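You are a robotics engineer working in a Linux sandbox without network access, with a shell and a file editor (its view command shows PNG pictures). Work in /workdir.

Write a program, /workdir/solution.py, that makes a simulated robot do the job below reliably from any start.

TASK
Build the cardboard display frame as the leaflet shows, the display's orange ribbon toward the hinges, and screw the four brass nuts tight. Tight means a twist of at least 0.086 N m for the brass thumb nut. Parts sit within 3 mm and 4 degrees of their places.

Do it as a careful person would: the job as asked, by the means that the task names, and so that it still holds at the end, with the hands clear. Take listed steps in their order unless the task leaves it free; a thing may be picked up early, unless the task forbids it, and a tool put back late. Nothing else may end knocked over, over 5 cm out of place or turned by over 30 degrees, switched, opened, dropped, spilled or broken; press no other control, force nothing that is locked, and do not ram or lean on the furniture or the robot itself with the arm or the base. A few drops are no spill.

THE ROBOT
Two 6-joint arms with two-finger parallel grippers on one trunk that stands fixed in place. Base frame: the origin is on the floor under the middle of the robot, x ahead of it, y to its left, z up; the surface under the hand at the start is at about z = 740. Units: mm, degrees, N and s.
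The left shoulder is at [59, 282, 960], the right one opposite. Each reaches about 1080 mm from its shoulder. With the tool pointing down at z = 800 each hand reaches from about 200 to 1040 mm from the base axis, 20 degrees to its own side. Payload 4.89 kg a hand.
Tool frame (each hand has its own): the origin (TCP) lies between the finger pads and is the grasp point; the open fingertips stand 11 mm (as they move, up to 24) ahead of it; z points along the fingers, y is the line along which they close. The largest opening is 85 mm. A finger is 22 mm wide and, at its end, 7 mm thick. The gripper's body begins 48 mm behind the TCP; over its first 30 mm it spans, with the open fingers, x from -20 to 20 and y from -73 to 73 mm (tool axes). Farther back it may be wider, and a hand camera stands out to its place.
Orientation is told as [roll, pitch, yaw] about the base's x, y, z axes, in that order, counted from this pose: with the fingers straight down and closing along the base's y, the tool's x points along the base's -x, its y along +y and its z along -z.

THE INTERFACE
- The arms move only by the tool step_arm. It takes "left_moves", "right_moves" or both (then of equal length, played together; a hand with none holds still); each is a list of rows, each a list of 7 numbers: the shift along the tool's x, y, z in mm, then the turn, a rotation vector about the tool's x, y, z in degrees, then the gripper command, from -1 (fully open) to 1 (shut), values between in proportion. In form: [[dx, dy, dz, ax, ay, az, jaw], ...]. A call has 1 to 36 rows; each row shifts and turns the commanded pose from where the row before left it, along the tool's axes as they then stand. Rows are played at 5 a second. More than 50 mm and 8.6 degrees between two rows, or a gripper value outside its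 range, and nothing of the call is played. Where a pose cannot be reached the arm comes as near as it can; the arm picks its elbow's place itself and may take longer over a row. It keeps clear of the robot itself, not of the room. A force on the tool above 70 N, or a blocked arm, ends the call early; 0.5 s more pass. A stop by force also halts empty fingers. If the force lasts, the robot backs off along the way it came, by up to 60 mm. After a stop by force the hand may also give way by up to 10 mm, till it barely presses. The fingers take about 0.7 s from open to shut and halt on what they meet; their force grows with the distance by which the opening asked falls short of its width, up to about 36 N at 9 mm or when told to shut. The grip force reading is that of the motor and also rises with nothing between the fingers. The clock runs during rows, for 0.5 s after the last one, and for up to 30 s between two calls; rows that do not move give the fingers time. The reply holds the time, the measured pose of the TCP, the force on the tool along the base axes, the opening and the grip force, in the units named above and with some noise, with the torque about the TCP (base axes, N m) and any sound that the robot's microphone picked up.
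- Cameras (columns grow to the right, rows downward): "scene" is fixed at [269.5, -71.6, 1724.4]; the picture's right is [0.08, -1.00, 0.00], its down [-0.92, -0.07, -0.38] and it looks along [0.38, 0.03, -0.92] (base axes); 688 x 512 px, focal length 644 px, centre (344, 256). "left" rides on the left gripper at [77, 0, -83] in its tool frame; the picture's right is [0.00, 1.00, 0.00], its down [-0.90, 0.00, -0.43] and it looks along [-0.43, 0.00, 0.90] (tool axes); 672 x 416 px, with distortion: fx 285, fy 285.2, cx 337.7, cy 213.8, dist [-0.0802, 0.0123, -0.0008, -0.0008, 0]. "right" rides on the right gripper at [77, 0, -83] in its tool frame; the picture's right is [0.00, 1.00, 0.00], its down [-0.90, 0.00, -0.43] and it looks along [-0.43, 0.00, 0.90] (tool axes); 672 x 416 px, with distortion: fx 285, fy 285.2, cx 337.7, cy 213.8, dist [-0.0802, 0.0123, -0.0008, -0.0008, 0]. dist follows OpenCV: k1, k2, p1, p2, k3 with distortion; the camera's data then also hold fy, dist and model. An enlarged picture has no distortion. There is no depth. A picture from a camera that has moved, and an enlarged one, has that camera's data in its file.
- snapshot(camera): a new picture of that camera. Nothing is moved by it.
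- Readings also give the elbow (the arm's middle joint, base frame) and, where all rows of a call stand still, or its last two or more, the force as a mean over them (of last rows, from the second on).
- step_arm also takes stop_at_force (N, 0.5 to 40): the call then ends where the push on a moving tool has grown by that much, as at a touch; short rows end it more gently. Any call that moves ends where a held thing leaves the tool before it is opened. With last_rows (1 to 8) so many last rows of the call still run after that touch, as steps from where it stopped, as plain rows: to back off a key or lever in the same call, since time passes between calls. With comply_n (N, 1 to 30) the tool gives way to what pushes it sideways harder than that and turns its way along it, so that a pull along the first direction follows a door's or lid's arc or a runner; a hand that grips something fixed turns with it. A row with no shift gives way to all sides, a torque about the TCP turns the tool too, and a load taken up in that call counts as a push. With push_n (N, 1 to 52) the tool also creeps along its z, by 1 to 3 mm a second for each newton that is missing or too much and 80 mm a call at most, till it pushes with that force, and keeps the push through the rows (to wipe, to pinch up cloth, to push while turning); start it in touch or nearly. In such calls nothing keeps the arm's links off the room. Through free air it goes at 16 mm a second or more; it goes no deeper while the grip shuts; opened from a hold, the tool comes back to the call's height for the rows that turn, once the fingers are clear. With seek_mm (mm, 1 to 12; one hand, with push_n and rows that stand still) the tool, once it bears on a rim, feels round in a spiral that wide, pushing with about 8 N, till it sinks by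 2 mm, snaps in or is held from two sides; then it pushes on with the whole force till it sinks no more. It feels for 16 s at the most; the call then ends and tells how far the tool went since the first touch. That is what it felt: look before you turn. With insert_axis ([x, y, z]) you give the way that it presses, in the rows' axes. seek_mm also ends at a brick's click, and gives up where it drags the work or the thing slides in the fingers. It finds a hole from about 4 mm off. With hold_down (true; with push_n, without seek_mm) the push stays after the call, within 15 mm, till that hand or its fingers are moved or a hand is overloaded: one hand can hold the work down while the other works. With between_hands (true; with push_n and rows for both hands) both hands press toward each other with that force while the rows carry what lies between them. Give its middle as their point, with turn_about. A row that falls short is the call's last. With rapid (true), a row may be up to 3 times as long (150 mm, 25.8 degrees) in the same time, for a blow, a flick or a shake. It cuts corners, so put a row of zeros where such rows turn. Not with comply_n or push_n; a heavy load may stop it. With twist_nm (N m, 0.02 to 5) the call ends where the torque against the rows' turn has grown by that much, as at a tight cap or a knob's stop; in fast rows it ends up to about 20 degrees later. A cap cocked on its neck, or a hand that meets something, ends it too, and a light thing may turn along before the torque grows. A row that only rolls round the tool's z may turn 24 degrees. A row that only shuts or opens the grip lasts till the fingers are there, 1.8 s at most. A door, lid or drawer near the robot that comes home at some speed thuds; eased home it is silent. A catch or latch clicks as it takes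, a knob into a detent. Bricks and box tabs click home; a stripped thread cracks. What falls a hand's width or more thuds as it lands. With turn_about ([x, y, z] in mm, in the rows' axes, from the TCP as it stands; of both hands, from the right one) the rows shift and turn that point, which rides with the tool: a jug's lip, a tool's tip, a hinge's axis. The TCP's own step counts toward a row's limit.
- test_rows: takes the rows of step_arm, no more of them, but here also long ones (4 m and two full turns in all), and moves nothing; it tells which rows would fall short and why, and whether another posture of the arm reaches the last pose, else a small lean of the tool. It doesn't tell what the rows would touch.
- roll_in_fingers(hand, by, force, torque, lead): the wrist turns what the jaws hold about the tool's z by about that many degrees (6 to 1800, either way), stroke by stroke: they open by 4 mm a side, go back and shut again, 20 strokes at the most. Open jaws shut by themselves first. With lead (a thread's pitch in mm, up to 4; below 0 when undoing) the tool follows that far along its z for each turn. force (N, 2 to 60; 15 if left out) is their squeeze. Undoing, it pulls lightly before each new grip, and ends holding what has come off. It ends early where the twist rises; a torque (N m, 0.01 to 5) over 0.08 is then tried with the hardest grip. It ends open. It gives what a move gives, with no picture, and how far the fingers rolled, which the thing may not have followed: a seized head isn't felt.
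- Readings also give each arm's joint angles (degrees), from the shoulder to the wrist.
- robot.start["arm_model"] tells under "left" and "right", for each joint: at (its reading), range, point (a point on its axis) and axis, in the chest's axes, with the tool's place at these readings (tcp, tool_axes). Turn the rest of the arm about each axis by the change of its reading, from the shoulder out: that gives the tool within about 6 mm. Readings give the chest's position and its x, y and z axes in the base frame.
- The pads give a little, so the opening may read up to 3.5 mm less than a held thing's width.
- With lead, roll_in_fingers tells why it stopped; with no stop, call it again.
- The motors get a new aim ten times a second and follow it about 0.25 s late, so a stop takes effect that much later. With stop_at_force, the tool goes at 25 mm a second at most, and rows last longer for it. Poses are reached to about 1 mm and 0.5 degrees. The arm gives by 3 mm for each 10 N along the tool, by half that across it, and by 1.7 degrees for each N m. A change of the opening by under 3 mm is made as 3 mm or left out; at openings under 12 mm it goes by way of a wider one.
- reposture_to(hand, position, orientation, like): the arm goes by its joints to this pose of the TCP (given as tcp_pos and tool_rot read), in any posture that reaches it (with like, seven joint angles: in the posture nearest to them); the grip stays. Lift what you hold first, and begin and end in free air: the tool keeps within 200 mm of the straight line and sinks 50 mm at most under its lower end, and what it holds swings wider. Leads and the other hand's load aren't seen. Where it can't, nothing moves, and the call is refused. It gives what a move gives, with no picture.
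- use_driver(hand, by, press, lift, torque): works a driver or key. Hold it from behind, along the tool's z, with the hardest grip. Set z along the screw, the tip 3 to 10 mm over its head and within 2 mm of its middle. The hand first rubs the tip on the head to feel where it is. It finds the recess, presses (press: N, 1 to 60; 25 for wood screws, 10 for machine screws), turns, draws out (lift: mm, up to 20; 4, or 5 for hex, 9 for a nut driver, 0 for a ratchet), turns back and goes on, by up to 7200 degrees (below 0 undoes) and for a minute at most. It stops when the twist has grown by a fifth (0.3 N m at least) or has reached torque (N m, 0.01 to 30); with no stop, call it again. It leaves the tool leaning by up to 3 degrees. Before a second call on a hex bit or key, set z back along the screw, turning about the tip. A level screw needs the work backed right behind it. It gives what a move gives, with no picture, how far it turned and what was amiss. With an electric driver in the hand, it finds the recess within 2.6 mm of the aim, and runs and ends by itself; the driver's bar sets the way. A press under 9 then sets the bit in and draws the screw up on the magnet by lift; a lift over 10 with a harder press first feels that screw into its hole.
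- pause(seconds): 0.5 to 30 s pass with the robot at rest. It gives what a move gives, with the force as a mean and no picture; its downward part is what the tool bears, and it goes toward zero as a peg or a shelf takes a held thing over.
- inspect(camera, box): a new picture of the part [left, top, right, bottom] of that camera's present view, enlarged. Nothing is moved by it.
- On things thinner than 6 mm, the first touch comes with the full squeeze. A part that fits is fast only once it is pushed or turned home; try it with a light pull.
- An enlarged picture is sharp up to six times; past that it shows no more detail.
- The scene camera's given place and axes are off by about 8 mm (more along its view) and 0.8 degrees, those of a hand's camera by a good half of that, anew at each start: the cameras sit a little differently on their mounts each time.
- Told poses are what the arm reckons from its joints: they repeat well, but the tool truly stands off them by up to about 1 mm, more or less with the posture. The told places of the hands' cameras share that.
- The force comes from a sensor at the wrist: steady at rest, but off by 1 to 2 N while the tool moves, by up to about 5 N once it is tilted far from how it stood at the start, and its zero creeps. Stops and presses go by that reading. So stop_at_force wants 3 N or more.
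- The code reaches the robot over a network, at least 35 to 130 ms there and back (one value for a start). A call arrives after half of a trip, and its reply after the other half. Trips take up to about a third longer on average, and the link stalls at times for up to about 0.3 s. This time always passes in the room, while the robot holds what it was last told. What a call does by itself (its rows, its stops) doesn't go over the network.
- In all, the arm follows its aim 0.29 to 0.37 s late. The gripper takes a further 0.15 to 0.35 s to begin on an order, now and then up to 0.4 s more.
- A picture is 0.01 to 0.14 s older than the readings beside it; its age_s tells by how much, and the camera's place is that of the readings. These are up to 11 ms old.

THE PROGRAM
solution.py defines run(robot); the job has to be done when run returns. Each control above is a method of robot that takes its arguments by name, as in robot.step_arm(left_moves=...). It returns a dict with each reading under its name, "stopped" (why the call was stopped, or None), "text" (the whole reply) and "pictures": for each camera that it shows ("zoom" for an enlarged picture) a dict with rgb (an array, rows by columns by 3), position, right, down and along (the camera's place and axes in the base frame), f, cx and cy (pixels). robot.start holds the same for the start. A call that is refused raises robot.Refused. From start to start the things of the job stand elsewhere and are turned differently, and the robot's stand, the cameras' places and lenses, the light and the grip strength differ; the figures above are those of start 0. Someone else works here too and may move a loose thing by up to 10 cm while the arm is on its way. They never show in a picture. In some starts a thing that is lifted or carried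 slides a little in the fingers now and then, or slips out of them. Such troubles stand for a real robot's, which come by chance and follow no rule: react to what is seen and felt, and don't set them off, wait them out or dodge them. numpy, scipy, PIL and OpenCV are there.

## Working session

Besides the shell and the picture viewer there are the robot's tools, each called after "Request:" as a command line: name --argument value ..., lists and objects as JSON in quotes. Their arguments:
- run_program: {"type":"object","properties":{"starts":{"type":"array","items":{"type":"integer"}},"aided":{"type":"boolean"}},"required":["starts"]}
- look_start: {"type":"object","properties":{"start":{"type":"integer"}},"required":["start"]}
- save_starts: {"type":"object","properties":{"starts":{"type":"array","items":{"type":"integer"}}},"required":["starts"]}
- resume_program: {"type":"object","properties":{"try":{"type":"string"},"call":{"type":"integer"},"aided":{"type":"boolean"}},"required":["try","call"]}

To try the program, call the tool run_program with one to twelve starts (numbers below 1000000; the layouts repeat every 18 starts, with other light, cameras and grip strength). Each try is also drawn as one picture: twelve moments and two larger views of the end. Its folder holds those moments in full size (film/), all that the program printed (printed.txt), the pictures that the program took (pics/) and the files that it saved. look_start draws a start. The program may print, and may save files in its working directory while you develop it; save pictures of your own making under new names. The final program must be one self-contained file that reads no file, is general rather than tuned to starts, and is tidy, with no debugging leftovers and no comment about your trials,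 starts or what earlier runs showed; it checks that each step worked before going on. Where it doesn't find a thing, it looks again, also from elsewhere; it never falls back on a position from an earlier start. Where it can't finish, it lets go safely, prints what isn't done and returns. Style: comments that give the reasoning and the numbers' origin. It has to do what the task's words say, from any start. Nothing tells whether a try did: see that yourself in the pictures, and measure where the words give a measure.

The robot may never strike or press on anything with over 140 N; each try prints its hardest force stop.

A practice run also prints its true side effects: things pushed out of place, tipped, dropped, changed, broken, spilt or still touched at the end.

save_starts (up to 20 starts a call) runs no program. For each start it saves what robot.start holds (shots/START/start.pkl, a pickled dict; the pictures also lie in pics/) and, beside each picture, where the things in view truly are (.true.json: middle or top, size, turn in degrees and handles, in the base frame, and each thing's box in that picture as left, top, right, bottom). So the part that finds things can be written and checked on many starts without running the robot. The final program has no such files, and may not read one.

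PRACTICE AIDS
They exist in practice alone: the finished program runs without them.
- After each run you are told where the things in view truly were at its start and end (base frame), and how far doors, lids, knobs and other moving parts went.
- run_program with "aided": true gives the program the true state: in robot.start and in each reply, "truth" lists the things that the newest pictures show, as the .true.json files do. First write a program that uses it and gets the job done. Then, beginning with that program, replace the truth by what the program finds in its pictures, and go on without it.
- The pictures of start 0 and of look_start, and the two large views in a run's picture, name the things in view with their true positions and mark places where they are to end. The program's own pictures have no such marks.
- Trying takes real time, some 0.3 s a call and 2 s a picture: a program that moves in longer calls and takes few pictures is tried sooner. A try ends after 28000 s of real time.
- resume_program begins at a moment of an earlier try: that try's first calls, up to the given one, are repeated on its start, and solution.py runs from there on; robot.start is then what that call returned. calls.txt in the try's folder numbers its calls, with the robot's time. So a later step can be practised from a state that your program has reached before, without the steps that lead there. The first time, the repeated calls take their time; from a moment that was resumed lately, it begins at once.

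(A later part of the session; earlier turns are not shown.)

Request:
run_program --starts '[1032,1033,1034,1035,1036,1037,1038,1039,1040,1041,1042,1043]'

```text
start 1032: the program ran to its end; ended at 1080 s after 721 calls; force stops 0; side effects: none; picture: runs/067_start1032/film.png
truly, at the start (base frame, mm): oak back plate middle [701.0, -11.0, 756.0], turned -52.0 degrees; brown spacer sheet middle [495.0, 46.0, 754.0], turned -42.0 degrees; brown spacer sheet middle [852.0, -108.0, 754.0], turned -45.0 degrees; white frame sheet middle [775.0, -187.0, 754.0], turned -46.0 degrees; white frame sheet middle [570.0, 126.0, 754.0], turned -42.0 degrees; green bezel sheet middle [646.0, 206.0, 754.0], turned -43.0 degrees; display panel middle [803.0, 79.0, 747.0], turned 147.0 degrees; brass thumb nut middle [646.0, -202.0, 746.0], turned -19.0 degrees; brass thumb nut middle [537.0, -65.0, 746.0], turned 35.0 degrees; brass thumb nut middle [565.0, -87.0, 746.0], turned -83.0 degrees; brass thumb nut middle [521.0, -111.0, 746.0], turned 3.0 degrees; sheet rest middle [570.0, 126.0, 746.0], turned -43.0 degrees; mailer left inner wall middle [909.0, -308.0, 741.0], turned to 0.0 degrees (shut 90.0, open 0.0); mailer left front ear middle [904.0, -425.0, 741.0], turned to -0.0 degrees (shut 90.0, open 0.0); sheet rest middle [814.0, -148.0, 746.0], turned -44.0 degrees; mailer left wall top middle [933.0, -332.0, 741.0], turned to 0.0 degrees (shut 90.0, open 0.0)
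truly, at the end (base frame, mm): oak back plate middle [702.0, -11.0, 756.0], turned -53.0 degrees; brown spacer sheet middle [696.0, -16.0, 752.0], turned -52.0 degrees; brown spacer sheet middle [696.0, -16.0, 749.0], turned -52.0 degrees; white frame sheet middle [696.0, -16.0, 756.0], turned -52.0 degrees; white frame sheet middle [695.0, -16.0, 759.0], turned -52.0 degrees; green bezel sheet middle [696.0, -16.0, 763.0], turned -52.0 degrees; display panel middle [695.0, -16.0, 754.0], turned -52.0 degrees; brass thumb nut middle [712.0, -89.0, 771.0], turned 71.0 degrees; brass thumb nut middle [679.0, 57.0, 771.0], turned 171.0 degrees; brass thumb nut middle [761.0, -51.0, 771.0], turned -12.0 degrees; brass thumb nut middle [629.0, 19.0, 771.0], turned 127.0 degrees; door middle [511.0, 864.0, 999.0], turned to 0.0 degrees (shut 0.0, open 100.0)
truly, parts that move: mailer left inner wall turns from 90 (shut) to 0 (open) degrees: 0 at the start, 0 to 0 on the way, 0 at the end; mailer left front ear turns from 90 (shut) to 0 (open) degrees: -0 at the start, -0 to -0 on the way, -0 at the end; mailer left wall top turns from 90 (shut) to 0 (open) degrees: 0 at the start, 0 to 0 on the way, 0 at the end; mailer left outer wall turns from 90 (shut) to 0 (open) degrees: -0 at the start, -0 to -0 on the way, -0 at the end; door turns from 0 (shut) to 100 (open) degrees: 0 at the start, 0 to 0 on the way, 0 at the end
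Noticed: stopped in row 4 (left hand): the held thing left the tool; the commanded pose is now the measured one.
Noticed: the nut is no longer where it was seen.
The frame is built and its four nuts are tight.

start 1033: the program ran to its end; ended at 1032 s after 680 calls; force stops 0; side effects: none; picture: runs/067_start1033/film.png
truly, at the start (base frame, mm): oak back plate middle [730.0, 33.0, 756.0], turned -37.0 degrees; brown spacer sheet middle [516.0, 92.0, 754.0], turned -44.0 degrees; brown spacer sheet middle [930.0, -32.0, 754.0], turned -48.0 degrees; white frame sheet middle [849.0, -107.0, 754.0], turned -49.0 degrees; white frame sheet middle [595.0, 169.0, 754.0], turned -44.0 degrees; green bezel sheet middle [673.0, 246.0, 754.0], turned -45.0 degrees; display panel middle [811.0, 139.0, 747.0], turned -37.0 degrees; brass thumb nut middle [654.0, -118.0, 746.0], turned -140.0 degrees; brass thumb nut middle [711.0, -154.0, 746.0], turned -45.0 degrees; brass thumb nut middle [547.0, -44.0, 746.0], turned -76.0 degrees; brass thumb nut middle [581.0, -72.0, 746.0], turned 152.0 degrees; sheet rest middle [595.0, 169.0, 746.0], turned -45.0 degrees; peg strip middle [658.0, -42.0, 747.0], turned -45.0 degrees; sheet rest middle [889.0, -69.0, 746.0], turned -47.0 degrees; frame leaflet middle [910.0, 258.0, 873.0], turned -44.0 degrees; mailer left inner wall middle [945.0, -273.0, 741.0], turned to 0.0 degrees (shut 90.0, open 0.0)
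truly, at the end (base frame, mm): oak back plate middle [730.0, 32.0, 756.0], turned -40.0 degrees; brown spacer sheet middle [725.0, 25.0, 752.0], turned -40.0 degrees; brown spacer sheet middle [725.0, 25.0, 749.0], turned -40.0 degrees; white frame sheet middle [725.0, 25.0, 756.0], turned -40.0 degrees; white frame sheet middle [725.0, 25.0, 759.0], turned -40.0 degrees; green bezel sheet middle [725.0, 25.0, 763.0], turned -40.0 degrees; display panel middle [726.0, 25.0, 754.0], turned -40.0 degrees; brass thumb nut middle [653.0, 45.0, 771.0], turned -78.0 degrees; brass thumb nut middle [693.0, 93.0, 771.0], turned 82.0 degrees; brass thumb nut middle [797.0, 6.0, 771.0], turned -26.0 degrees; brass thumb nut middle [757.0, -42.0, 771.0], turned -108.0 degrees; sheet rest middle [595.0, 169.0, 746.0], turned -45.0 degrees
truly, parts that move: mailer left inner wall turns from 90 (shut) to 0 (open) degrees: 0 at the start, 0 to 0 on the way, 0 at the end; mailer left wall top turns from 90 (shut) to 0 (open) degrees: 0 at the start, 0 to 0 on the way, 0 at the end
The frame is built and its four nuts are tight.

start 1034: the program ran to its end; ended at 1176 s after 783 calls; force stops 0; side effects: none; picture: runs/067_start1034/film.png
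truly, at the start (base frame, mm): oak back plate middle [660.0, -40.0, 756.0], turned -45.0 degrees; brown spacer sheet middle [447.0, 16.0, 754.0], turned -49.0 degrees; brown spacer sheet middle [853.0, -95.0, 754.0], turned -46.0 degrees; white frame sheet middle [776.0, -173.0, 754.0], turned -47.0 degrees; white frame sheet middle [532.0, 86.0, 754.0], turned -49.0 degrees; green bezel sheet middle [617.0, 156.0, 754.0], turned -50.0 degrees; display panel middle [735.0, 24.0, 747.0], turned -39.0 degrees; brass thumb nut middle [674.0, -177.0, 746.0], turned 77.0 degrees; brass thumb nut middle [600.0, -216.0, 746.0], turned 9.0 degrees; brass thumb nut middle [590.0, -85.0, 746.0], turned 120.0 degrees; brass thumb nut middle [487.0, -112.0, 746.0], turned -148.0 degrees; sheet rest middle [532.0, 86.0, 746.0], turned -50.0 degrees; peg strip middle [587.0, -113.0, 747.0], turned -45.0 degrees; sheet rest middle [814.0, -134.0, 746.0], turned -45.0 degrees; mailer left inner wall middle [874.0, -344.0, 741.0], turned to 0.0 degrees (shut 90.0, open 0.0); frame leaflet middle [915.0, 122.0, 873.0], turned -49.0 degrees
truly, at the end (base frame, mm): oak back plate middle [660.0, -40.0, 756.0], turned -46.0 degrees; brown spacer sheet middle [654.0, -45.0, 749.0], turned -46.0 degrees; brown spacer sheet middle [654.0, -45.0, 752.0], turned -46.0 degrees; white frame sheet middle [655.0, -45.0, 759.0], turned -46.0 degrees; white frame sheet middle [654.0, -45.0, 756.0], turned -46.0 degrees; green bezel sheet middle [654.0, -45.0, 763.0], turned -46.0 degrees; display panel middle [655.0, -46.0, 754.0], turned -46.0 degrees; brass thumb nut middle [629.0, 25.0, 771.0], turned -176.0 degrees; brass thumb nut middle [679.0, -116.0, 771.0], turned 99.0 degrees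; brass thumb nut middle [585.0, -18.0, 771.0], turned -73.0 degrees; brass thumb nut middle [724.0, -73.0, 771.0], turned 40.0 degrees; door middle [475.0, 829.0, 999.0], turned to 0.0 degrees (shut 0.0, open 100.0)
truly, parts that move: mailer left inner wall turns from 90 (shut) to 0 (open) degrees: 0 at the start, 0 to 0 on the way, 0 at the end; door turns from 0 (shut) to 100 (open) degrees: 0 at the start, 0 to 0 on the way, 0 at the end; mailer left wall top turns from 90 (shut) to 0 (open) degrees: 0 at the start, 0 to 0 on the way, 0 at the end
Noticed: stopped in row 4 (right hand): the held thing left the tool; the commanded pose is now the measured one.
Noticed: stopped in row 4 (right hand): the held thing left the tool; the commanded pose is now the measured one.
Noticed: no nut lies where one seemed to be.
The frame is built and its four nuts are tight.

start 1035: the program ran to its end; ended at 1284 s after 792 calls; force stops 0; side effects: none; picture: runs/067_start1035/film.png
truly, at the start (base frame, mm): oak back plate middle [693.0, 137.0, 756.0], turned -36.0 degrees; brown spacer sheet middle [457.0, 163.0, 754.0], turned -44.0 degrees; brown spacer sheet middle [854.0, 38.0, 754.0], turned -44.0 degrees; white frame sheet middle [780.0, -43.0, 754.0], turned -45.0 degrees; white frame sheet middle [535.0, 241.0, 754.0], turned -44.0 degrees; green bezel sheet middle [692.0, 305.0, 753.0], turned -42.0 degrees; display panel middle [773.0, 224.0, 747.0], turned -39.0 degrees; brass thumb nut middle [663.0, -36.0, 746.0], turned 137.0 degrees; brass thumb nut middle [695.0, -81.0, 746.0], turned 115.0 degrees; brass thumb nut middle [613.0, -28.0, 746.0], turned -48.0 degrees; brass thumb nut middle [545.0, 30.0, 746.0],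 turned 164.0 degrees; sheet rest middle [535.0, 241.0, 746.0], turned -45.0 degrees; frame leaflet middle [963.0, 307.0, 873.0], turned -54.0 degrees; peg strip middle [622.0, 64.0, 747.0], turned -45.0 degrees; sheet rest middle [817.0, -3.0, 746.0], turned -43.0 degrees
truly, at the end (base frame, mm): oak back plate middle [691.0, 141.0, 756.0], turned -41.0 degrees; brown spacer sheet middle [686.0, 136.0, 749.0], turned -41.0 degrees; brown spacer sheet middle [686.0, 136.0, 752.0], turned -41.0 degrees; white frame sheet middle [686.0, 136.0, 756.0], turned -41.0 degrees; white frame sheet middle [686.0, 136.0, 759.0], turned -41.0 degrees; green bezel sheet middle [685.0, 135.0, 763.0], turned -41.0 degrees; display panel middle [686.0, 136.0, 754.0], turned -41.0 degrees; brass thumb nut middle [757.0, 114.0, 771.0], turned -112.0 degrees; brass thumb nut middle [655.0, 203.0, 771.0], turned -129.0 degrees; brass thumb nut middle [614.0, 157.0, 771.0], turned 90.0 degrees; brass thumb nut middle [717.0, 67.0, 771.0], turned -60.0 degrees; sheet rest middle [537.0, 242.0, 746.0], turned -45.0 degrees
truly, parts that move: mailer left inner wall turns from 90 (shut) to 0 (open) degrees: 0 at the start, 0 to 0 on the way, 0 at the end; mailer left wall top turns from 90 (shut) to 0 (open) degrees: 0 at the start, 0 to 0 on the way, 0 at the end
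Noticed: the display is no longer where it was seen.
Noticed: the left hand did not get to [701. 122. 817.] (stopped in row 9 (left hand): the held thing left the tool; the commanded pose is now the measured one).
The white frame lies partly on the plate.
The frame is built and its four nuts are tight.

start 1036: the program ran to its end; ended at 1174 s after 753 calls; force stops 0; side effects: none; picture: runs/067_start1036/film.png
truly, at the start (base frame, mm): oak back plate middle [730.0, 30.0, 756.0], turned -45.0 degrees; brown spacer sheet middle [539.0, 88.0, 754.0], turned -44.0 degrees; brown spacer sheet middle [890.0, -83.0, 754.0], turned -52.0 degrees; white frame sheet middle [804.0, -152.0, 754.0], turned -53.0 degrees; white frame sheet middle [617.0, 166.0, 754.0], turned -44.0 degrees; green bezel sheet middle [746.0, 186.0, 754.0], turned 145.0 degrees; display panel middle [806.0, 106.0, 747.0], turned -42.0 degrees; brass thumb nut middle [910.0, 45.0, 746.0], turned -15.0 degrees; brass thumb nut middle [564.0, -30.0, 746.0], turned -43.0 degrees; brass thumb nut middle [617.0, -108.0, 746.0], turned 40.0 degrees; brass thumb nut middle [601.0, -64.0, 746.0], turned 83.0 degrees; sheet rest middle [617.0, 166.0, 746.0], turned -45.0 degrees; peg strip middle [658.0, -42.0, 747.0], turned -45.0 degrees; sheet rest middle [847.0, -118.0, 746.0], turned -51.0 degrees; frame leaflet middle [1008.0, 216.0, 873.0], turned -43.0 degrees; mailer left inner wall middle [945.0, -273.0, 741.0], turned to 0.0 degrees (shut 90.0, open 0.0)
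truly, at the end (base frame, mm): oak back plate middle [730.0, 26.0, 756.0], turned -50.0 degrees; brown spacer sheet middle [724.0, 20.0, 752.0], turned -50.0 degrees; brown spacer sheet middle [724.0, 21.0, 749.0], turned -50.0 degrees; white frame sheet middle [724.0, 21.0, 759.0], turned -50.0 degrees; white frame sheet middle [724.0, 21.0, 756.0], turned -50.0 degrees; green bezel sheet middle [724.0, 21.0, 763.0], turned 130.0 degrees; display panel middle [724.0, 21.0, 754.0], turned -50.0 degrees; brass thumb nut middle [745.0, -51.0, 771.0], turned 52.0 degrees; brass thumb nut middle [656.0, 52.0, 771.0], turned 52.0 degrees; brass thumb nut middle [704.0, 92.0, 771.0], turned -151.0 degrees; brass thumb nut middle [792.0, -11.0, 771.0], turned -161.0 degrees; sheet rest middle [615.0, 163.0, 746.0], turned -45.0 degrees
truly, parts that move: mailer left inner wall turns from 90 (shut) to 0 (open) degrees: 0 at the start, 0 to 0 on the way, 0 at the end; mailer left wall top turns from 90 (shut) to 0 (open) degrees: 0 at the start, 0 to 0 on the way, 0 at the end
Noticed: no nut lies where one seemed to be.
Noticed: the nut is no longer where it was seen.
The frame is built and its four nuts are tight.

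start 1037: the program ran to its end; ended at 1221 s after 796 calls; force stops 0; side effects: none; picture: runs/067_start1037/film.png
truly, at the start (base frame, mm): oak back plate middle [645.0, 102.0, 756.0], turned -41.0 degrees; brown spacer sheet middle [434.0, 147.0, 754.0], turned -44.0 degrees; brown spacer sheet middle [840.0, 10.0, 754.0], turned -44.0 degrees; white frame sheet middle [765.0, -70.0, 754.0], turned -45.0 degrees; white frame sheet middle [512.0, 224.0, 754.0], turned -45.0 degrees; green bezel sheet middle [702.0, 231.0, 755.0], turned -51.0 degrees; display panel middle [735.0, 177.0, 747.0], turned -42.0 degrees; brass thumb nut middle [645.0, 330.0, 746.0], turned 32.0 degrees; brass thumb nut middle [840.0, 143.0, 746.0], turned -45.0 degrees; brass thumb nut middle [582.0, -11.0, 754.0], turned 100.0 degrees; brass thumb nut middle [685.0, -107.0, 746.0], turned 40.0 degrees; sheet rest middle [512.0, 224.0, 746.0], turned -46.0 degrees; peg strip middle [543.0, 5.0, 747.0], turned -29.0 degrees; frame leaflet middle [888.0, 309.0, 873.0], turned -52.0 degrees; sheet rest middle [802.0, -30.0, 746.0], turned -43.0 degrees; mailer left inner wall middle [874.0, -202.0, 741.0], turned to 0.0 degrees (shut 90.0, open 0.0)
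truly, at the end (base frame, mm): oak back plate middle [647.0, 100.0, 756.0], turned -44.0 degrees; brown spacer sheet middle [642.0, 93.0, 749.0], turned -43.0 degrees; brown spacer sheet middle [642.0, 93.0, 752.0], turned -44.0 degrees; white frame sheet middle [642.0, 94.0, 756.0], turned -44.0 degrees; white frame sheet middle [642.0, 93.0, 759.0], turned -43.0 degrees; green bezel sheet middle [642.0, 94.0, 763.0], turned -43.0 degrees; display panel middle [642.0, 93.0, 754.0], turned -43.0 degrees; brass thumb nut middle [712.0, 70.0, 771.0], turned 95.0 degrees; brass thumb nut middle [571.0, 118.0, 771.0], turned 22.0 degrees; brass thumb nut middle [670.0, 25.0, 771.0], turned -114.0 degrees; brass thumb nut middle [614.0, 163.0, 771.0], turned 143.0 degrees; sheet rest middle [512.0, 224.0, 746.0], turned -46.0 degrees
truly, parts that move: mailer left inner wall turns from 90 (shut) to 0 (open) degrees: 0 at the start, 0 to 0 on the way, 0 at the end; mailer left wall top turns from 90 (shut) to 0 (open) degrees: 0 at the start, 0 to 0 on the way, 0 at the end
The display is not to be seen; it may lie under another part.
Noticed: the nut is no longer where it was seen.
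The frame is built and its four nuts are tight.

start 1038: the program ran to its end; ended at 1032 s after 663 calls; force stops 0; side effects: none; picture: runs/067_start1038/film.png
truly, at the start (base frame, mm): oak back plate middle [656.0, 16.0, 756.0], turned -43.0 degrees; brown spacer sheet middle [474.0, 84.0, 754.0], turned -43.0 degrees; brown spacer sheet middle [873.0, 0.0, 754.0], turned -41.0 degrees; white frame sheet middle [803.0, -85.0, 754.0], turned -42.0 degrees; white frame sheet middle [551.0, 162.0, 754.0], turned -44.0 degrees; green bezel sheet middle [668.0, 215.0, 753.0], turned -36.0 degrees; display panel middle [735.0, 140.0, 747.0], turned -41.0 degrees; brass thumb nut middle [683.0, -210.0, 746.0], turned -168.0 degrees; brass thumb nut middle [764.0, -193.0, 746.0], turned 86.0 degrees; brass thumb nut middle [522.0, -117.0, 746.0], turned -45.0 degrees; brass thumb nut middle [661.0, -138.0, 746.0], turned 111.0 degrees; frame leaflet middle [909.0, 242.0, 873.0], turned -46.0 degrees; sheet rest middle [551.0, 162.0, 746.0], turned -45.0 degrees; peg strip middle [587.0, -42.0, 747.0], turned -45.0 degrees; mailer left inner wall middle [874.0, -273.0, 741.0], turned to 0.0 degrees (shut 90.0, open 0.0); sheet rest middle [838.0, -43.0, 746.0], turned -40.0 degrees
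truly, at the end (base frame, mm): oak back plate middle [655.0, 15.0, 756.0], turned -44.0 degrees; brown spacer sheet middle [650.0, 9.0, 749.0], turned -44.0 degrees; brown spacer sheet middle [650.0, 9.0, 752.0], turned -44.0 degrees; white frame sheet middle [649.0, 9.0, 759.0], turned -44.0 degrees; white frame sheet middle [649.0, 9.0, 756.0], turned -44.0 degrees; green bezel sheet middle [649.0, 9.0, 763.0], turned -44.0 degrees; display panel middle [649.0, 9.0, 754.0], turned -44.0 degrees; brass thumb nut middle [622.0, 79.0, 771.0], turned -54.0 degrees; brass thumb nut middle [720.0, -16.0, 771.0], turned -62.0 degrees; brass thumb nut middle [676.0, -61.0, 771.0], turned 57.0 degrees; brass thumb nut middle [579.0, 34.0, 771.0], turned -131.0 degrees; sheet rest middle [554.0, 165.0, 746.0], turned -45.0 degrees
truly, parts that move: mailer left inner wall turns from 90 (shut) to 0 (open) degrees: 0 at the start, 0 to 0 on the way, 0 at the end; mailer left wall top turns from 90 (shut) to 0 (open) degrees: 0 at the start, 0 to 0 on the way, 0 at the end; mailer left outer wall turns from 90 (shut) to 0 (open) degrees: -0 at the start, -0 to -0 on the way, -0 at the end
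The frame is built and its four nuts are tight.

start 1039: the program ran to its end; ended at 1005 s after 676 calls; force stops 0; side effects: none; picture: runs/067_start1039/film.png
truly, at the start (base frame, mm): oak back plate middle [640.0, 12.0, 756.0], turned -38.0 degrees; brown spacer sheet middle [415.0, 56.0, 754.0], turned -47.0 degrees; brown spacer sheet middle [805.0, -87.0, 754.0], turned -40.0 degrees; white frame sheet middle [735.0, -172.0, 754.0], turned -41.0 degrees; white frame sheet middle [497.0, 129.0, 754.0], turned -47.0 degrees; green bezel sheet middle [579.0, 202.0, 754.0], turned -48.0 degrees; display panel middle [709.0, 105.0, 747.0], turned -51.0 degrees; brass thumb nut middle [616.0, -264.0, 746.0], turned -35.0 degrees; brass thumb nut middle [861.0, 5.0, 746.0], turned 4.0 degrees; brass thumb nut middle [425.0, -69.0, 746.0], turned 144.0 degrees; brass thumb nut middle [491.0, -140.0, 746.0], turned 29.0 degrees; sheet rest middle [497.0, 129.0, 746.0], turned -48.0 degrees; peg strip middle [552.0, -78.0, 747.0], turned -45.0 degrees; sheet rest middle [770.0, -130.0, 746.0], turned -39.0 degrees; mailer left inner wall middle [839.0, -308.0, 741.0], turned to 0.0 degrees (shut 90.0, open 0.0); frame leaflet middle [909.0, 171.0, 873.0], turned -41.0 degrees
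truly, at the end (base frame, mm): oak back plate middle [641.0, 13.0, 756.0], turned -39.0 degrees; brown spacer sheet middle [637.0, 7.0, 749.0], turned -39.0 degrees; brown spacer sheet middle [637.0, 7.0, 752.0], turned -39.0 degrees; white frame sheet middle [636.0, 7.0, 759.0], turned -39.0 degrees; white frame sheet middle [636.0, 7.0, 756.0], turned -39.0 degrees; green bezel sheet middle [637.0, 7.0, 763.0], turned -39.0 degrees; display panel middle [636.0, 7.0, 754.0], turned -39.0 degrees; brass thumb nut middle [603.0, 74.0, 771.0], turned 65.0 degrees; brass thumb nut middle [669.0, -60.0, 771.0], turned 107.0 degrees; brass thumb nut middle [564.0, 26.0, 771.0], turned -160.0 degrees; brass thumb nut middle [709.0, -12.0, 771.0], turned 111.0 degrees; door middle [440.0, 864.0, 999.0], turned to 0.0 degrees (shut 0.0, open 100.0); sheet rest middle [497.0, 129.0, 746.0], turned -48.0 degrees
truly, parts that move: mailer left inner wall turns from 90 (shut) to 0 (open) degrees: 0 at the start, 0 to 0 on the way, 0 at the end; door turns from 0 (shut) to 100 (open) degrees: 0 at the start, 0 to 0 on the way, 0 at the end; mailer left wall top turns from 90 (shut) to 0 (open) degrees: 0 at the start, 0 to 0 on the way, 0 at the end; mailer left front ear turns from 90 (shut) to 0 (open) degrees: -0 at the start, -0 to -0 on the way, -0 at the end; mailer left lid wing turns from 90 (shut) to 0 (open) degrees: 0 at the start, 0 to 0 on the way, 0 at the end
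Noticed: no nut lies where one seemed to be.
The frame is built and its four nuts are tight.

start 1040: the program ran to its end; ended at 998 s after 667 calls; force stops 0; side effects: none; picture: runs/067_start1040/film.png
truly, at the start (base frame, mm): oak back plate middle [655.0, -30.0, 756.0], turned -51.0 degrees; brown spacer sheet middle [435.0, 7.0, 754.0], turned -44.0 degrees; brown spacer sheet middle [821.0, -137.0, 754.0], turned -49.0 degrees; white frame sheet middle [739.0, -210.0, 754.0], turned -50.0 degrees; white frame sheet middle [513.0, 84.0, 754.0], turned -44.0 degrees; green bezel sheet middle [592.0, 161.0, 754.0], turned -45.0 degrees; display panel middle [737.0, 56.0, 747.0], turned 114.0 degrees; brass thumb nut middle [616.0, -148.0, 754.0], turned -151.0 degrees; brass thumb nut middle [843.0, -58.0, 746.0], turned -10.0 degrees; brass thumb nut middle [527.0, -182.0, 746.0], turned -36.0 degrees; brass thumb nut middle [614.0, -220.0, 746.0], turned -128.0 degrees; sheet rest middle [513.0, 84.0, 746.0], turned -45.0 degrees; frame leaflet middle [955.0, 109.0, 873.0], turned -52.0 degrees; peg strip middle [587.0, -113.0, 747.0], turned -45.0 degrees; sheet rest middle [780.0, -173.0, 746.0], turned -48.0 degrees; mailer left inner wall middle [874.0, -344.0, 741.0], turned to 0.0 degrees (shut 90.0, open 0.0)
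truly, at the end (base frame, mm): oak back plate middle [654.0, -29.0, 756.0], turned -55.0 degrees; brown spacer sheet middle [647.0, -33.0, 749.0], turned -56.0 degrees; brown spacer sheet middle [647.0, -33.0, 752.0], turned -56.0 degrees; white frame sheet middle [647.0, -33.0, 759.0], turned -55.0 degrees; white frame sheet middle [647.0, -33.0, 756.0], turned -55.0 degrees; green bezel sheet middle [647.0, -33.0, 763.0], turned -55.0 degrees; display panel middle [647.0, -32.0, 754.0], turned -55.0 degrees; brass thumb nut middle [711.0, -72.0, 771.0], turned 39.0 degrees; brass thumb nut middle [660.0, -107.0, 771.0], turned 47.0 degrees; brass thumb nut middle [634.0, 40.0, 771.0], turned 74.0 degrees; brass thumb nut middle [583.0, 5.0, 771.0], turned -8.0 degrees; door middle [475.0, 829.0, 999.0], turned to 0.0 degrees (shut 0.0, open 100.0)
truly, parts that move: mailer left inner wall turns from 90 (shut) to 0 (open) degrees: 0 at the start, 0 to 0 on the way, 0 at the end; door turns from 0 (shut) to 100 (open) degrees: 0 at the start, 0 to 0 on the way, 0 at the end; mailer left wall top turns from 90 (shut) to 0 (open) degrees: 0 at the start, 0 to 0 on the way, 0 at the end
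Noticed: stopped in row 8 (left hand): the held thing left the tool; the commanded pose is now the measured one.
The frame is built and its four nuts are tight.

start 1041: the program ran to its end; ended at 1190 s after 818 calls; force stops 0; side effects: none; picture: runs/067_start1041/film.png
truly, at the start (base frame, mm): oak back plate middle [745.0, 35.0, 756.0], turned -47.0 degrees; brown spacer sheet middle [519.0, 87.0, 754.0], turned -49.0 degrees; brown spacer sheet middle [890.0, -85.0, 754.0], turned -42.0 degrees; white frame sheet middle [817.0, -168.0, 754.0], turned -43.0 degrees; white frame sheet middle [605.0, 156.0, 754.0], turned -50.0 degrees; green bezel sheet middle [802.0, 180.0, 753.0], turned 135.0 degrees; display panel middle [880.0, 85.0, 747.0], turned 138.0 degrees; brass thumb nut middle [756.0, -205.0, 746.0], turned -118.0 degrees; brass thumb nut middle [568.0, -83.0, 746.0], turned 72.0 degrees; brass thumb nut middle [637.0, -110.0, 746.0], turned -112.0 degrees; brass thumb nut middle [652.0, -88.0, 746.0], turned -174.0 degrees; sheet rest middle [605.0, 156.0, 746.0], turned -51.0 degrees; frame leaflet middle [959.0, 267.0, 873.0], turned -46.0 degrees; peg strip middle [659.0, -37.0, 747.0], turned -43.0 degrees; sheet rest middle [853.0, -126.0, 746.0], turned -41.0 degrees; mailer left inner wall middle [945.0, -273.0, 741.0], turned to 0.0 degrees (shut 90.0, open 0.0)
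truly, at the end (base frame, mm): oak back plate middle [742.0, 29.0, 756.0], turned -53.0 degrees; brown spacer sheet middle [737.0, 24.0, 749.0], turned -53.0 degrees; brown spacer sheet middle [736.0, 24.0, 752.0], turned -53.0 degrees; white frame sheet middle [737.0, 24.0, 756.0], turned -53.0 degrees; white frame sheet middle [737.0, 24.0, 759.0], turned -53.0 degrees; green bezel sheet middle [737.0, 24.0, 763.0], turned 127.0 degrees; display panel middle [737.0, 24.0, 754.0], turned -53.0 degrees; brass thumb nut middle [720.0, 97.0, 771.0], turned -5.0 degrees; brass thumb nut middle [671.0, 60.0, 771.0], turned -175.0 degrees; brass thumb nut middle [802.0, -12.0, 771.0], turned 42.0 degrees; brass thumb nut middle [752.0, -49.0, 771.0], turned 116.0 degrees; door lever middle [750.0, 695.0, 1021.0], turned to -0.0 degrees (shut 0.0, open 40.0); sheet rest middle [605.0, 156.0, 746.0], turned -51.0 degrees
truly, parts that move: mailer left inner wall turns from 90 (shut) to 0 (open) degrees: 0 at the start, 0 to 0 on the way, 0 at the end; mailer left front ear turns from 90 (shut) to 0 (open) degrees: -0 at the start, -0 to -0 on the way, -0 at the end; mailer left wall top turns from 90 (shut) to 0 (open) degrees: 0 at the start, 0 to 0 on the way, 0 at the end; door lever turns from 0 (shut) to 40 (open) degrees: -0 at the start, -0 to -0 on the way, -0 at the end
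Noticed: stopped in row 3 (left hand): the held thing left the tool; the commanded pose is now the measured one.
Noticed: the nut is no longer where it was seen.
The frame is built and its four nuts are tight.

start 1042: the program ran to its end; ended at 1125 s after 730 calls; force stops 0; side effects: none; picture: runs/067_start1042/film.png
truly, at the start (base frame, mm): oak back plate middle [629.0, 11.0, 756.0], turned -46.0 degrees; brown spacer sheet middle [429.0, 59.0, 754.0], turned -45.0 degrees; brown spacer sheet middle [755.0, -136.0, 754.0], turned -51.0 degrees; white frame sheet middle [670.0, -206.0, 754.0], turned -52.0 degrees; white frame sheet middle [509.0, 135.0, 754.0], turned -45.0 degrees; green bezel sheet middle [588.0, 211.0, 754.0], turned -46.0 degrees; display panel middle [764.0, 66.0, 747.0], turned -38.0 degrees; brass thumb nut middle [413.0, -28.0, 746.0], turned -114.0 degrees; brass thumb nut middle [489.0, -89.0, 746.0], turned -112.0 degrees; brass thumb nut middle [835.0, -58.0, 746.0], turned 152.0 degrees; brass thumb nut middle [519.0, 1.0, 746.0], turned -152.0 degrees; frame leaflet middle [804.0, 238.0, 873.0], turned -45.0 degrees; peg strip middle [552.0, -78.0, 747.0], turned -45.0 degrees; sheet rest middle [509.0, 135.0, 746.0], turned -46.0 degrees; sheet rest middle [712.0, -171.0, 746.0], turned -50.0 degrees
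truly, at the end (base frame, mm): oak back plate middle [631.0, 8.0, 756.0], turned -48.0 degrees; brown spacer sheet middle [626.0, 2.0, 749.0], turned -48.0 degrees; brown spacer sheet middle [626.0, 2.0, 752.0], turned -48.0 degrees; white frame sheet middle [626.0, 2.0, 756.0], turned -48.0 degrees; white frame sheet middle [626.0, 2.0, 759.0], turned -48.0 degrees; green bezel sheet middle [626.0, 2.0, 763.0], turned -48.0 degrees; display panel middle [626.0, 2.0, 754.0], turned -49.0 degrees; brass thumb nut middle [603.0, 74.0, 771.0], turned -3.0 degrees; brass thumb nut middle [557.0, 33.0, 771.0], turned -15.0 degrees; brass thumb nut middle [694.0, -28.0, 771.0], turned -159.0 degrees; brass thumb nut middle [648.0, -69.0, 771.0], turned -69.0 degrees; door middle [440.0, 864.0, 999.0], turned to 0.0 degrees (shut 0.0, open 100.0); sheet rest middle [509.0, 135.0, 746.0], turned -46.0 degrees
truly, parts that move: door turns from 0 (shut) to 100 (open) degrees: 0 at the start, 0 to 0 on the way, 0 at the end; mailer left inner wall turns from 90 (shut) to 0 (open) degrees: 0 at the start, 0 to 0 on the way, 0 at the end; mailer left wall top turns from 90 (shut) to 0 (open) degrees: 0 at the start, 0 to 0 on the way, 0 at the end; mailer left lid wing turns from 90 (shut) to 0 (open) degrees: 0 at the start, 0 to 0 on the way, 0 at the end
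Noticed: no nut lies where one seemed to be.
Noticed: no nut lies where one seemed to be.
Noticed: no nut lies where one seemed to be.
The frame is built and its four nuts are tight.

start 1043: the program ran to its end; ended at 1050 s after 696 calls; force stops 0; side effects: none; picture: runs/067_start1043/film.png
truly, at the start (base frame, mm): oak back plate middle [686.0, 42.0, 756.0], turned -44.0 degrees; brown spacer sheet middle [488.0, 120.0, 754.0], turned -44.0 degrees; brown spacer sheet middle [874.0, -31.0, 754.0], turned -44.0 degrees; white frame sheet middle [799.0, -111.0, 754.0], turned -45.0 degrees; white frame sheet middle [566.0, 198.0, 754.0], turned -44.0 degrees; green bezel sheet middle [643.0, 276.0, 754.0], turned -45.0 degrees; display panel middle [751.0, 128.0, 747.0], turned -38.0 degrees; brass thumb nut middle [823.0, 143.0, 746.0], turned -87.0 degrees; brass thumb nut middle [543.0, 10.0, 746.0], turned 136.0 degrees; brass thumb nut middle [576.0, -109.0, 746.0], turned 145.0 degrees; brass thumb nut middle [692.0, -113.0, 746.0], turned -139.0 degrees; sheet rest middle [566.0, 198.0, 746.0], turned -45.0 degrees; frame leaflet middle [934.0, 254.0, 873.0], turned -48.0 degrees; peg strip middle [622.0, -7.0, 747.0], turned -45.0 degrees
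truly, at the end (base frame, mm): oak back plate middle [687.0, 42.0, 756.0], turned -45.0 degrees; brown spacer sheet middle [681.0, 37.0, 749.0], turned -45.0 degrees; brown spacer sheet middle [681.0, 37.0, 752.0], turned -45.0 degrees; white frame sheet middle [682.0, 37.0, 759.0], turned -45.0 degrees; white frame sheet middle [681.0, 37.0, 756.0], turned -45.0 degrees; green bezel sheet middle [681.0, 37.0, 763.0], turned -45.0 degrees; display panel middle [682.0, 37.0, 754.0], turned -44.0 degrees; brass thumb nut middle [751.0, 11.0, 771.0], turned -39.0 degrees; brass thumb nut middle [708.0, -33.0, 771.0], turned -124.0 degrees; brass thumb nut middle [655.0, 107.0, 771.0], turned -60.0 degrees; brass thumb nut middle [611.0, 63.0, 771.0], turned -9.0 degrees; sheet rest middle [566.0, 198.0, 746.0], turned -45.0 degrees
truly, parts that move: mailer left inner wall turns from 90 (shut) to 0 (open) degrees: 0 at the start, 0 to 0 on the way, 0 at the end; mailer left wall top turns from 90 (shut) to 0 (open) degrees: 0 at the start, 0 to 0 on the way, 0 at the end
Noticed: the right hand did not get to [655. 108. 822.] (stopped in row 8 (right hand): the held thing left the tool; the commanded pose is now the measured one).
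The frame is built and its four nuts are tight.
```

View /workdir/runs/067_start1035/film.png

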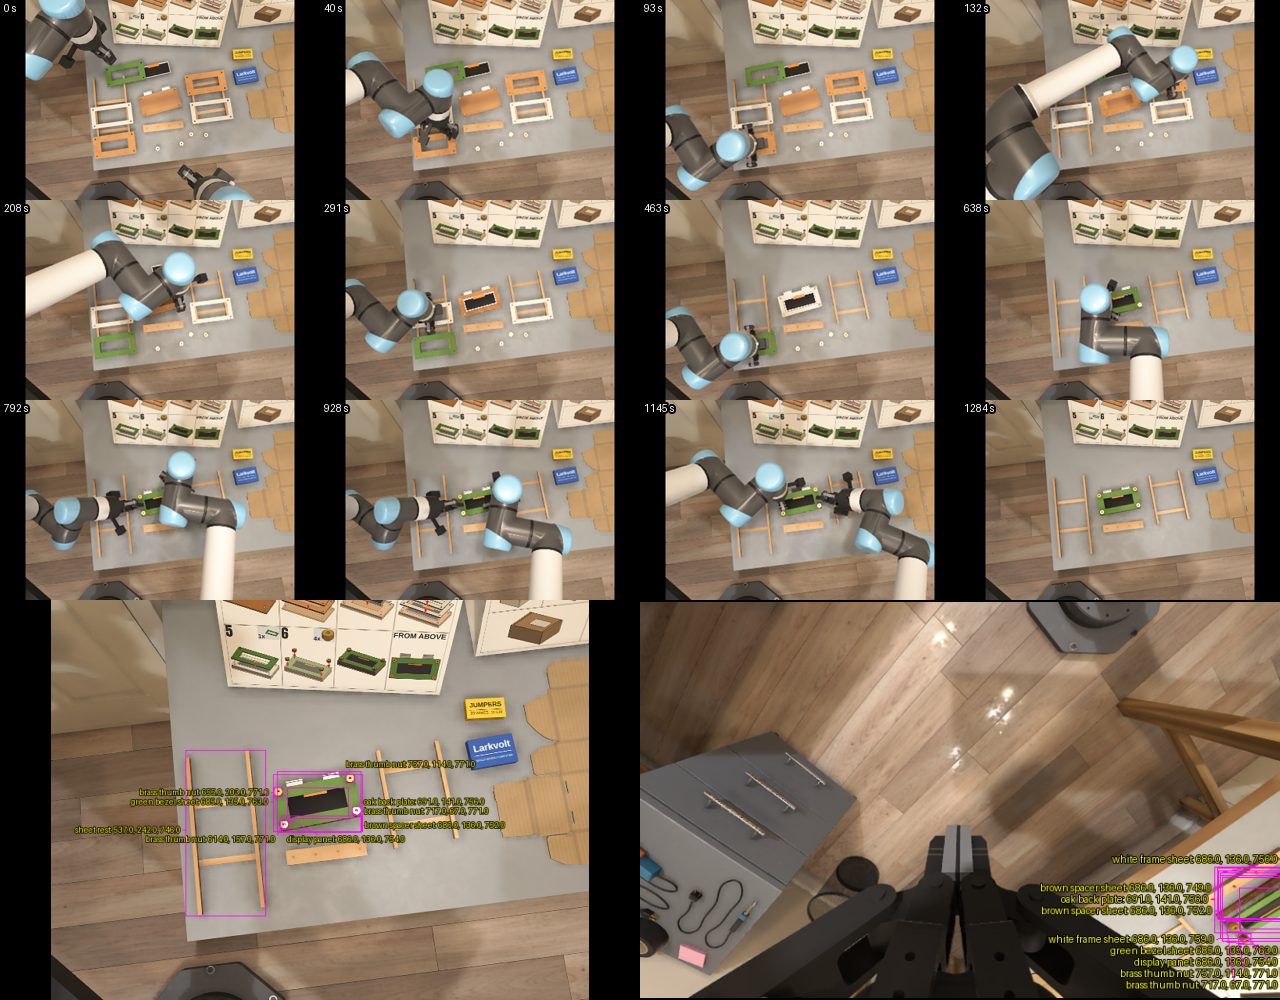

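```bash
cd /workdir; ls dev; ls runs/067_start1035 runs/067_start1035/film; tail -3 runs/067_start1035/calls.txt; for s in 1032 1033 1034 1035 1036 1037 1038 1039 1040 1041 1042 1043; do echo $s $(grep -c roll_in runs/067_start$s/calls.txt) $(ls runs/067_start$s/pics/*.png | wc -l); done; grep -l "torque" dev/x_*.py
```

```text
ba1.py
build.py
col.py
common.py
corr.json
dbg.py
e1.py
e10.py
e2.py
e3.py
e4.py
e5.py
e6.py
e7.py
e8.py
e9.py
ed.py
exp.py
final_v1.py
final_v2.py
lay.py
lf.py
lib0.py
meas.py
mkres.py
mont.py
names.py
nutcases.json
nutcases.pkl
plans
reg.sh
replay.py
res.py
spots.pkl
sum.sh
t1.py
t10.py
t11.py
t12.py
t13.py
t14.py
t15.py
t16.py
t17.py
t18.py
t19.py
t2.py
t3.py
t4.py
t5.py
t6.py
t7.py
t8.py
t9.py
t_scene.py
x1.py
x_audit.py
x_audit2.py
x_drag.py
x_drop.py
x_lean.py
x_nutdrop.py
runs/067_start1035:
calls.txt
film
film.png
pics
printed.txt
solution.py

runs/067_start1035/film:
00_0s.png
01_40s.png
02_93s.png
03_132s.png
04_208s.png
05_291s.png
06_463s.png
07_638s.png
08_792s.png
09_928s.png
10_1145s.png
11_1284s.png
790 1277.2 s step_arm
791 1278.7 s step_arm
792 1283.7 s step_arm
1032 4 247
1033 4 222
1034 4 271
1035 10 259
1036 4 256
1037 6 284
1038 4 217
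1039 4 226
1040 4 222
1041 4 278
1042 4 255
1043 4 234
dev/x_audit.py
dev/x_audit2.py
```

```bash
cd /workdir; cat dev/x_audit2.py; cat dev/exp.py; grep -n "roll_in" runs/067_start1035/calls.txt; ls runs | grep -n "05[0-9]" | tail -30 | tr '\n' ' '; grep -l "audit\|AUDIT" runs/*/log.txt runs/*/printed.txt 2>/dev/null
```

```text
def nut_truth(robot,xy):
    rep=robot.snapshot(camera="right")
    best=None
    for rep in (rep,robot.snapshot(camera="left")):
        T=rep.get("truth",[]); T=T["things"] if isinstance(T,dict) else T
        for t in T:
            if "nut" in t["name"] and np.linalg.norm(np.array(t["centre"][:2])-xy)<15: best=t
        if best: return best
def run(robot):
    bench=resumed(robot);f=Fastener(bench)
    bench.room.plate=flat_pose(PLATE_END[:3],PLATE_END[3])
    left,right=bench.arms
    end = 1 if bench.plate[1, 0] < 0 else -1
    arm=right
    bench.measure_stack(bench.use(arm), end)
    f.hold_frame(left, -end)
    for k in range(2):
        bench.measure_stack(arm,end)
        nut=f.on_stud(arm,k,f.stud(k,SEATED+1.5))
        point=nut[:3, 3] + (finger_reach(2 * NUT_RADIUS) - 3.5) * UP
        tool=pose(point, tool_axes(arm.bearing(point) + 30.0))
        arm.opening=NUT_OPENING
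        arm.travel(raised(tool,15.0)); arm.lower(tool,4.0); arm.settle(tool)
        arm.call("pause",seconds=1.0); zero=arm.read("wrist_torque")[2]
        t=nut_truth(robot,nut[:2,3]); say(t)
        def ang():
            t=nut_truth(robot,nut[:2,3]); return t and t["yaw"]
        arm.grip(0.0); y0=yaw_of(arm.tool)
        say("nut",k,"gripped",ang())
        if k==1:
            for i in range(6):
                arm.play([arm.aim@nudge([0,0,0,0,0,-2.0*(j+1)]) for j in range(10)])
                say("  undo hand %.1f"%wrap(yaw_of(arm.tool)-y0),ang(),"tz %.2f"%(arm.read("wrist_torque")[2]-zero))
        for nm in (0.03,0.04,0.05,0.06,0.07,0.08,0.09,0.10,0.11,0.12,0.13,0.14,0.15,0.16):
            for rep in range(8):
                if abs(arm.posture(arm.aim)[1])>150: break
                arm.grip(NUT_OPENING); arm.grip(0.0); arm.call("pause",seconds=1.0); before=arm.read("wrist_torque")[2]-zero
                arm.aim=arm.tool
                st=arm.play([arm.aim@nudge([0,0,0,0,0,1.5*(j+1)]) for j in range(14)],twist_nm=nm)
                say("  nm",nm,"stopped" if st else "free   ","hand %.1f"%wrap(yaw_of(arm.tool)-y0),ang(),"tz %.2f -> %.2f"%(before,arm.read("wrist_torque")[2]-zero))
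                if st: break
        arm.grip(NUT_OPENING); arm.rise(25.0)
    bench.park(arm); left.rise(30.0)
PLATE_END=[653.31,8.4,746.88,-44.83]
"""usage: exp.py file.py -> solution.py = library (without run) + experiment"""
import sys,glob
src=''.join(open(f).read() for f in sorted(glob.glob('/workdir/src/[a-z]_*.py')))
src=src.replace('def run(robot):','def full_run(robot):')+'\n\n'+open(sys.argv[1]).read()
compile(src,'solution.py','exec');open('/workdir/solution.py','w').write(src)
624:624 836.4 s roll_in_fingers
627:627 852.6 s roll_in_fingers
630:630 867.8 s roll_in_fingers
672:672 960.0 s roll_in_fingers
724:724 1087.1 s roll_in_fingers
727:727 1106.2 s roll_in_fingers
730:730 1123.0 s roll_in_fingers
773:773 1238.4 s roll_in_fingers
776:776 1255.7 s roll_in_fingers
779:779 1265.8 s roll_in_fingers
184:054_start611 185:055_start600 186:055_start601 187:055_start602 188:055_start603 189:055_start604 190:055_start606 191:055_start607 192:055_start609 193:055_start610 194:056_start601 195:057_start612 196:057_start613 197:057_start614 198:057_start615 199:057_start616 200:057_start617 201:057_start623 202:057_start626 203:057_start629 204:058_start612 205:058_start613 206:058_start614 207:058_start629 208:059_start604 209:059_start607 210:059_start610 211:059_start612 212:059_start616 213:059_start629 
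```

Request:
save_starts --starts '[1035]'

```text
shots/1035: start.pkl, pics/000_scene.true.json, pics/000_right.true.json, pics/000_left.true.json
```

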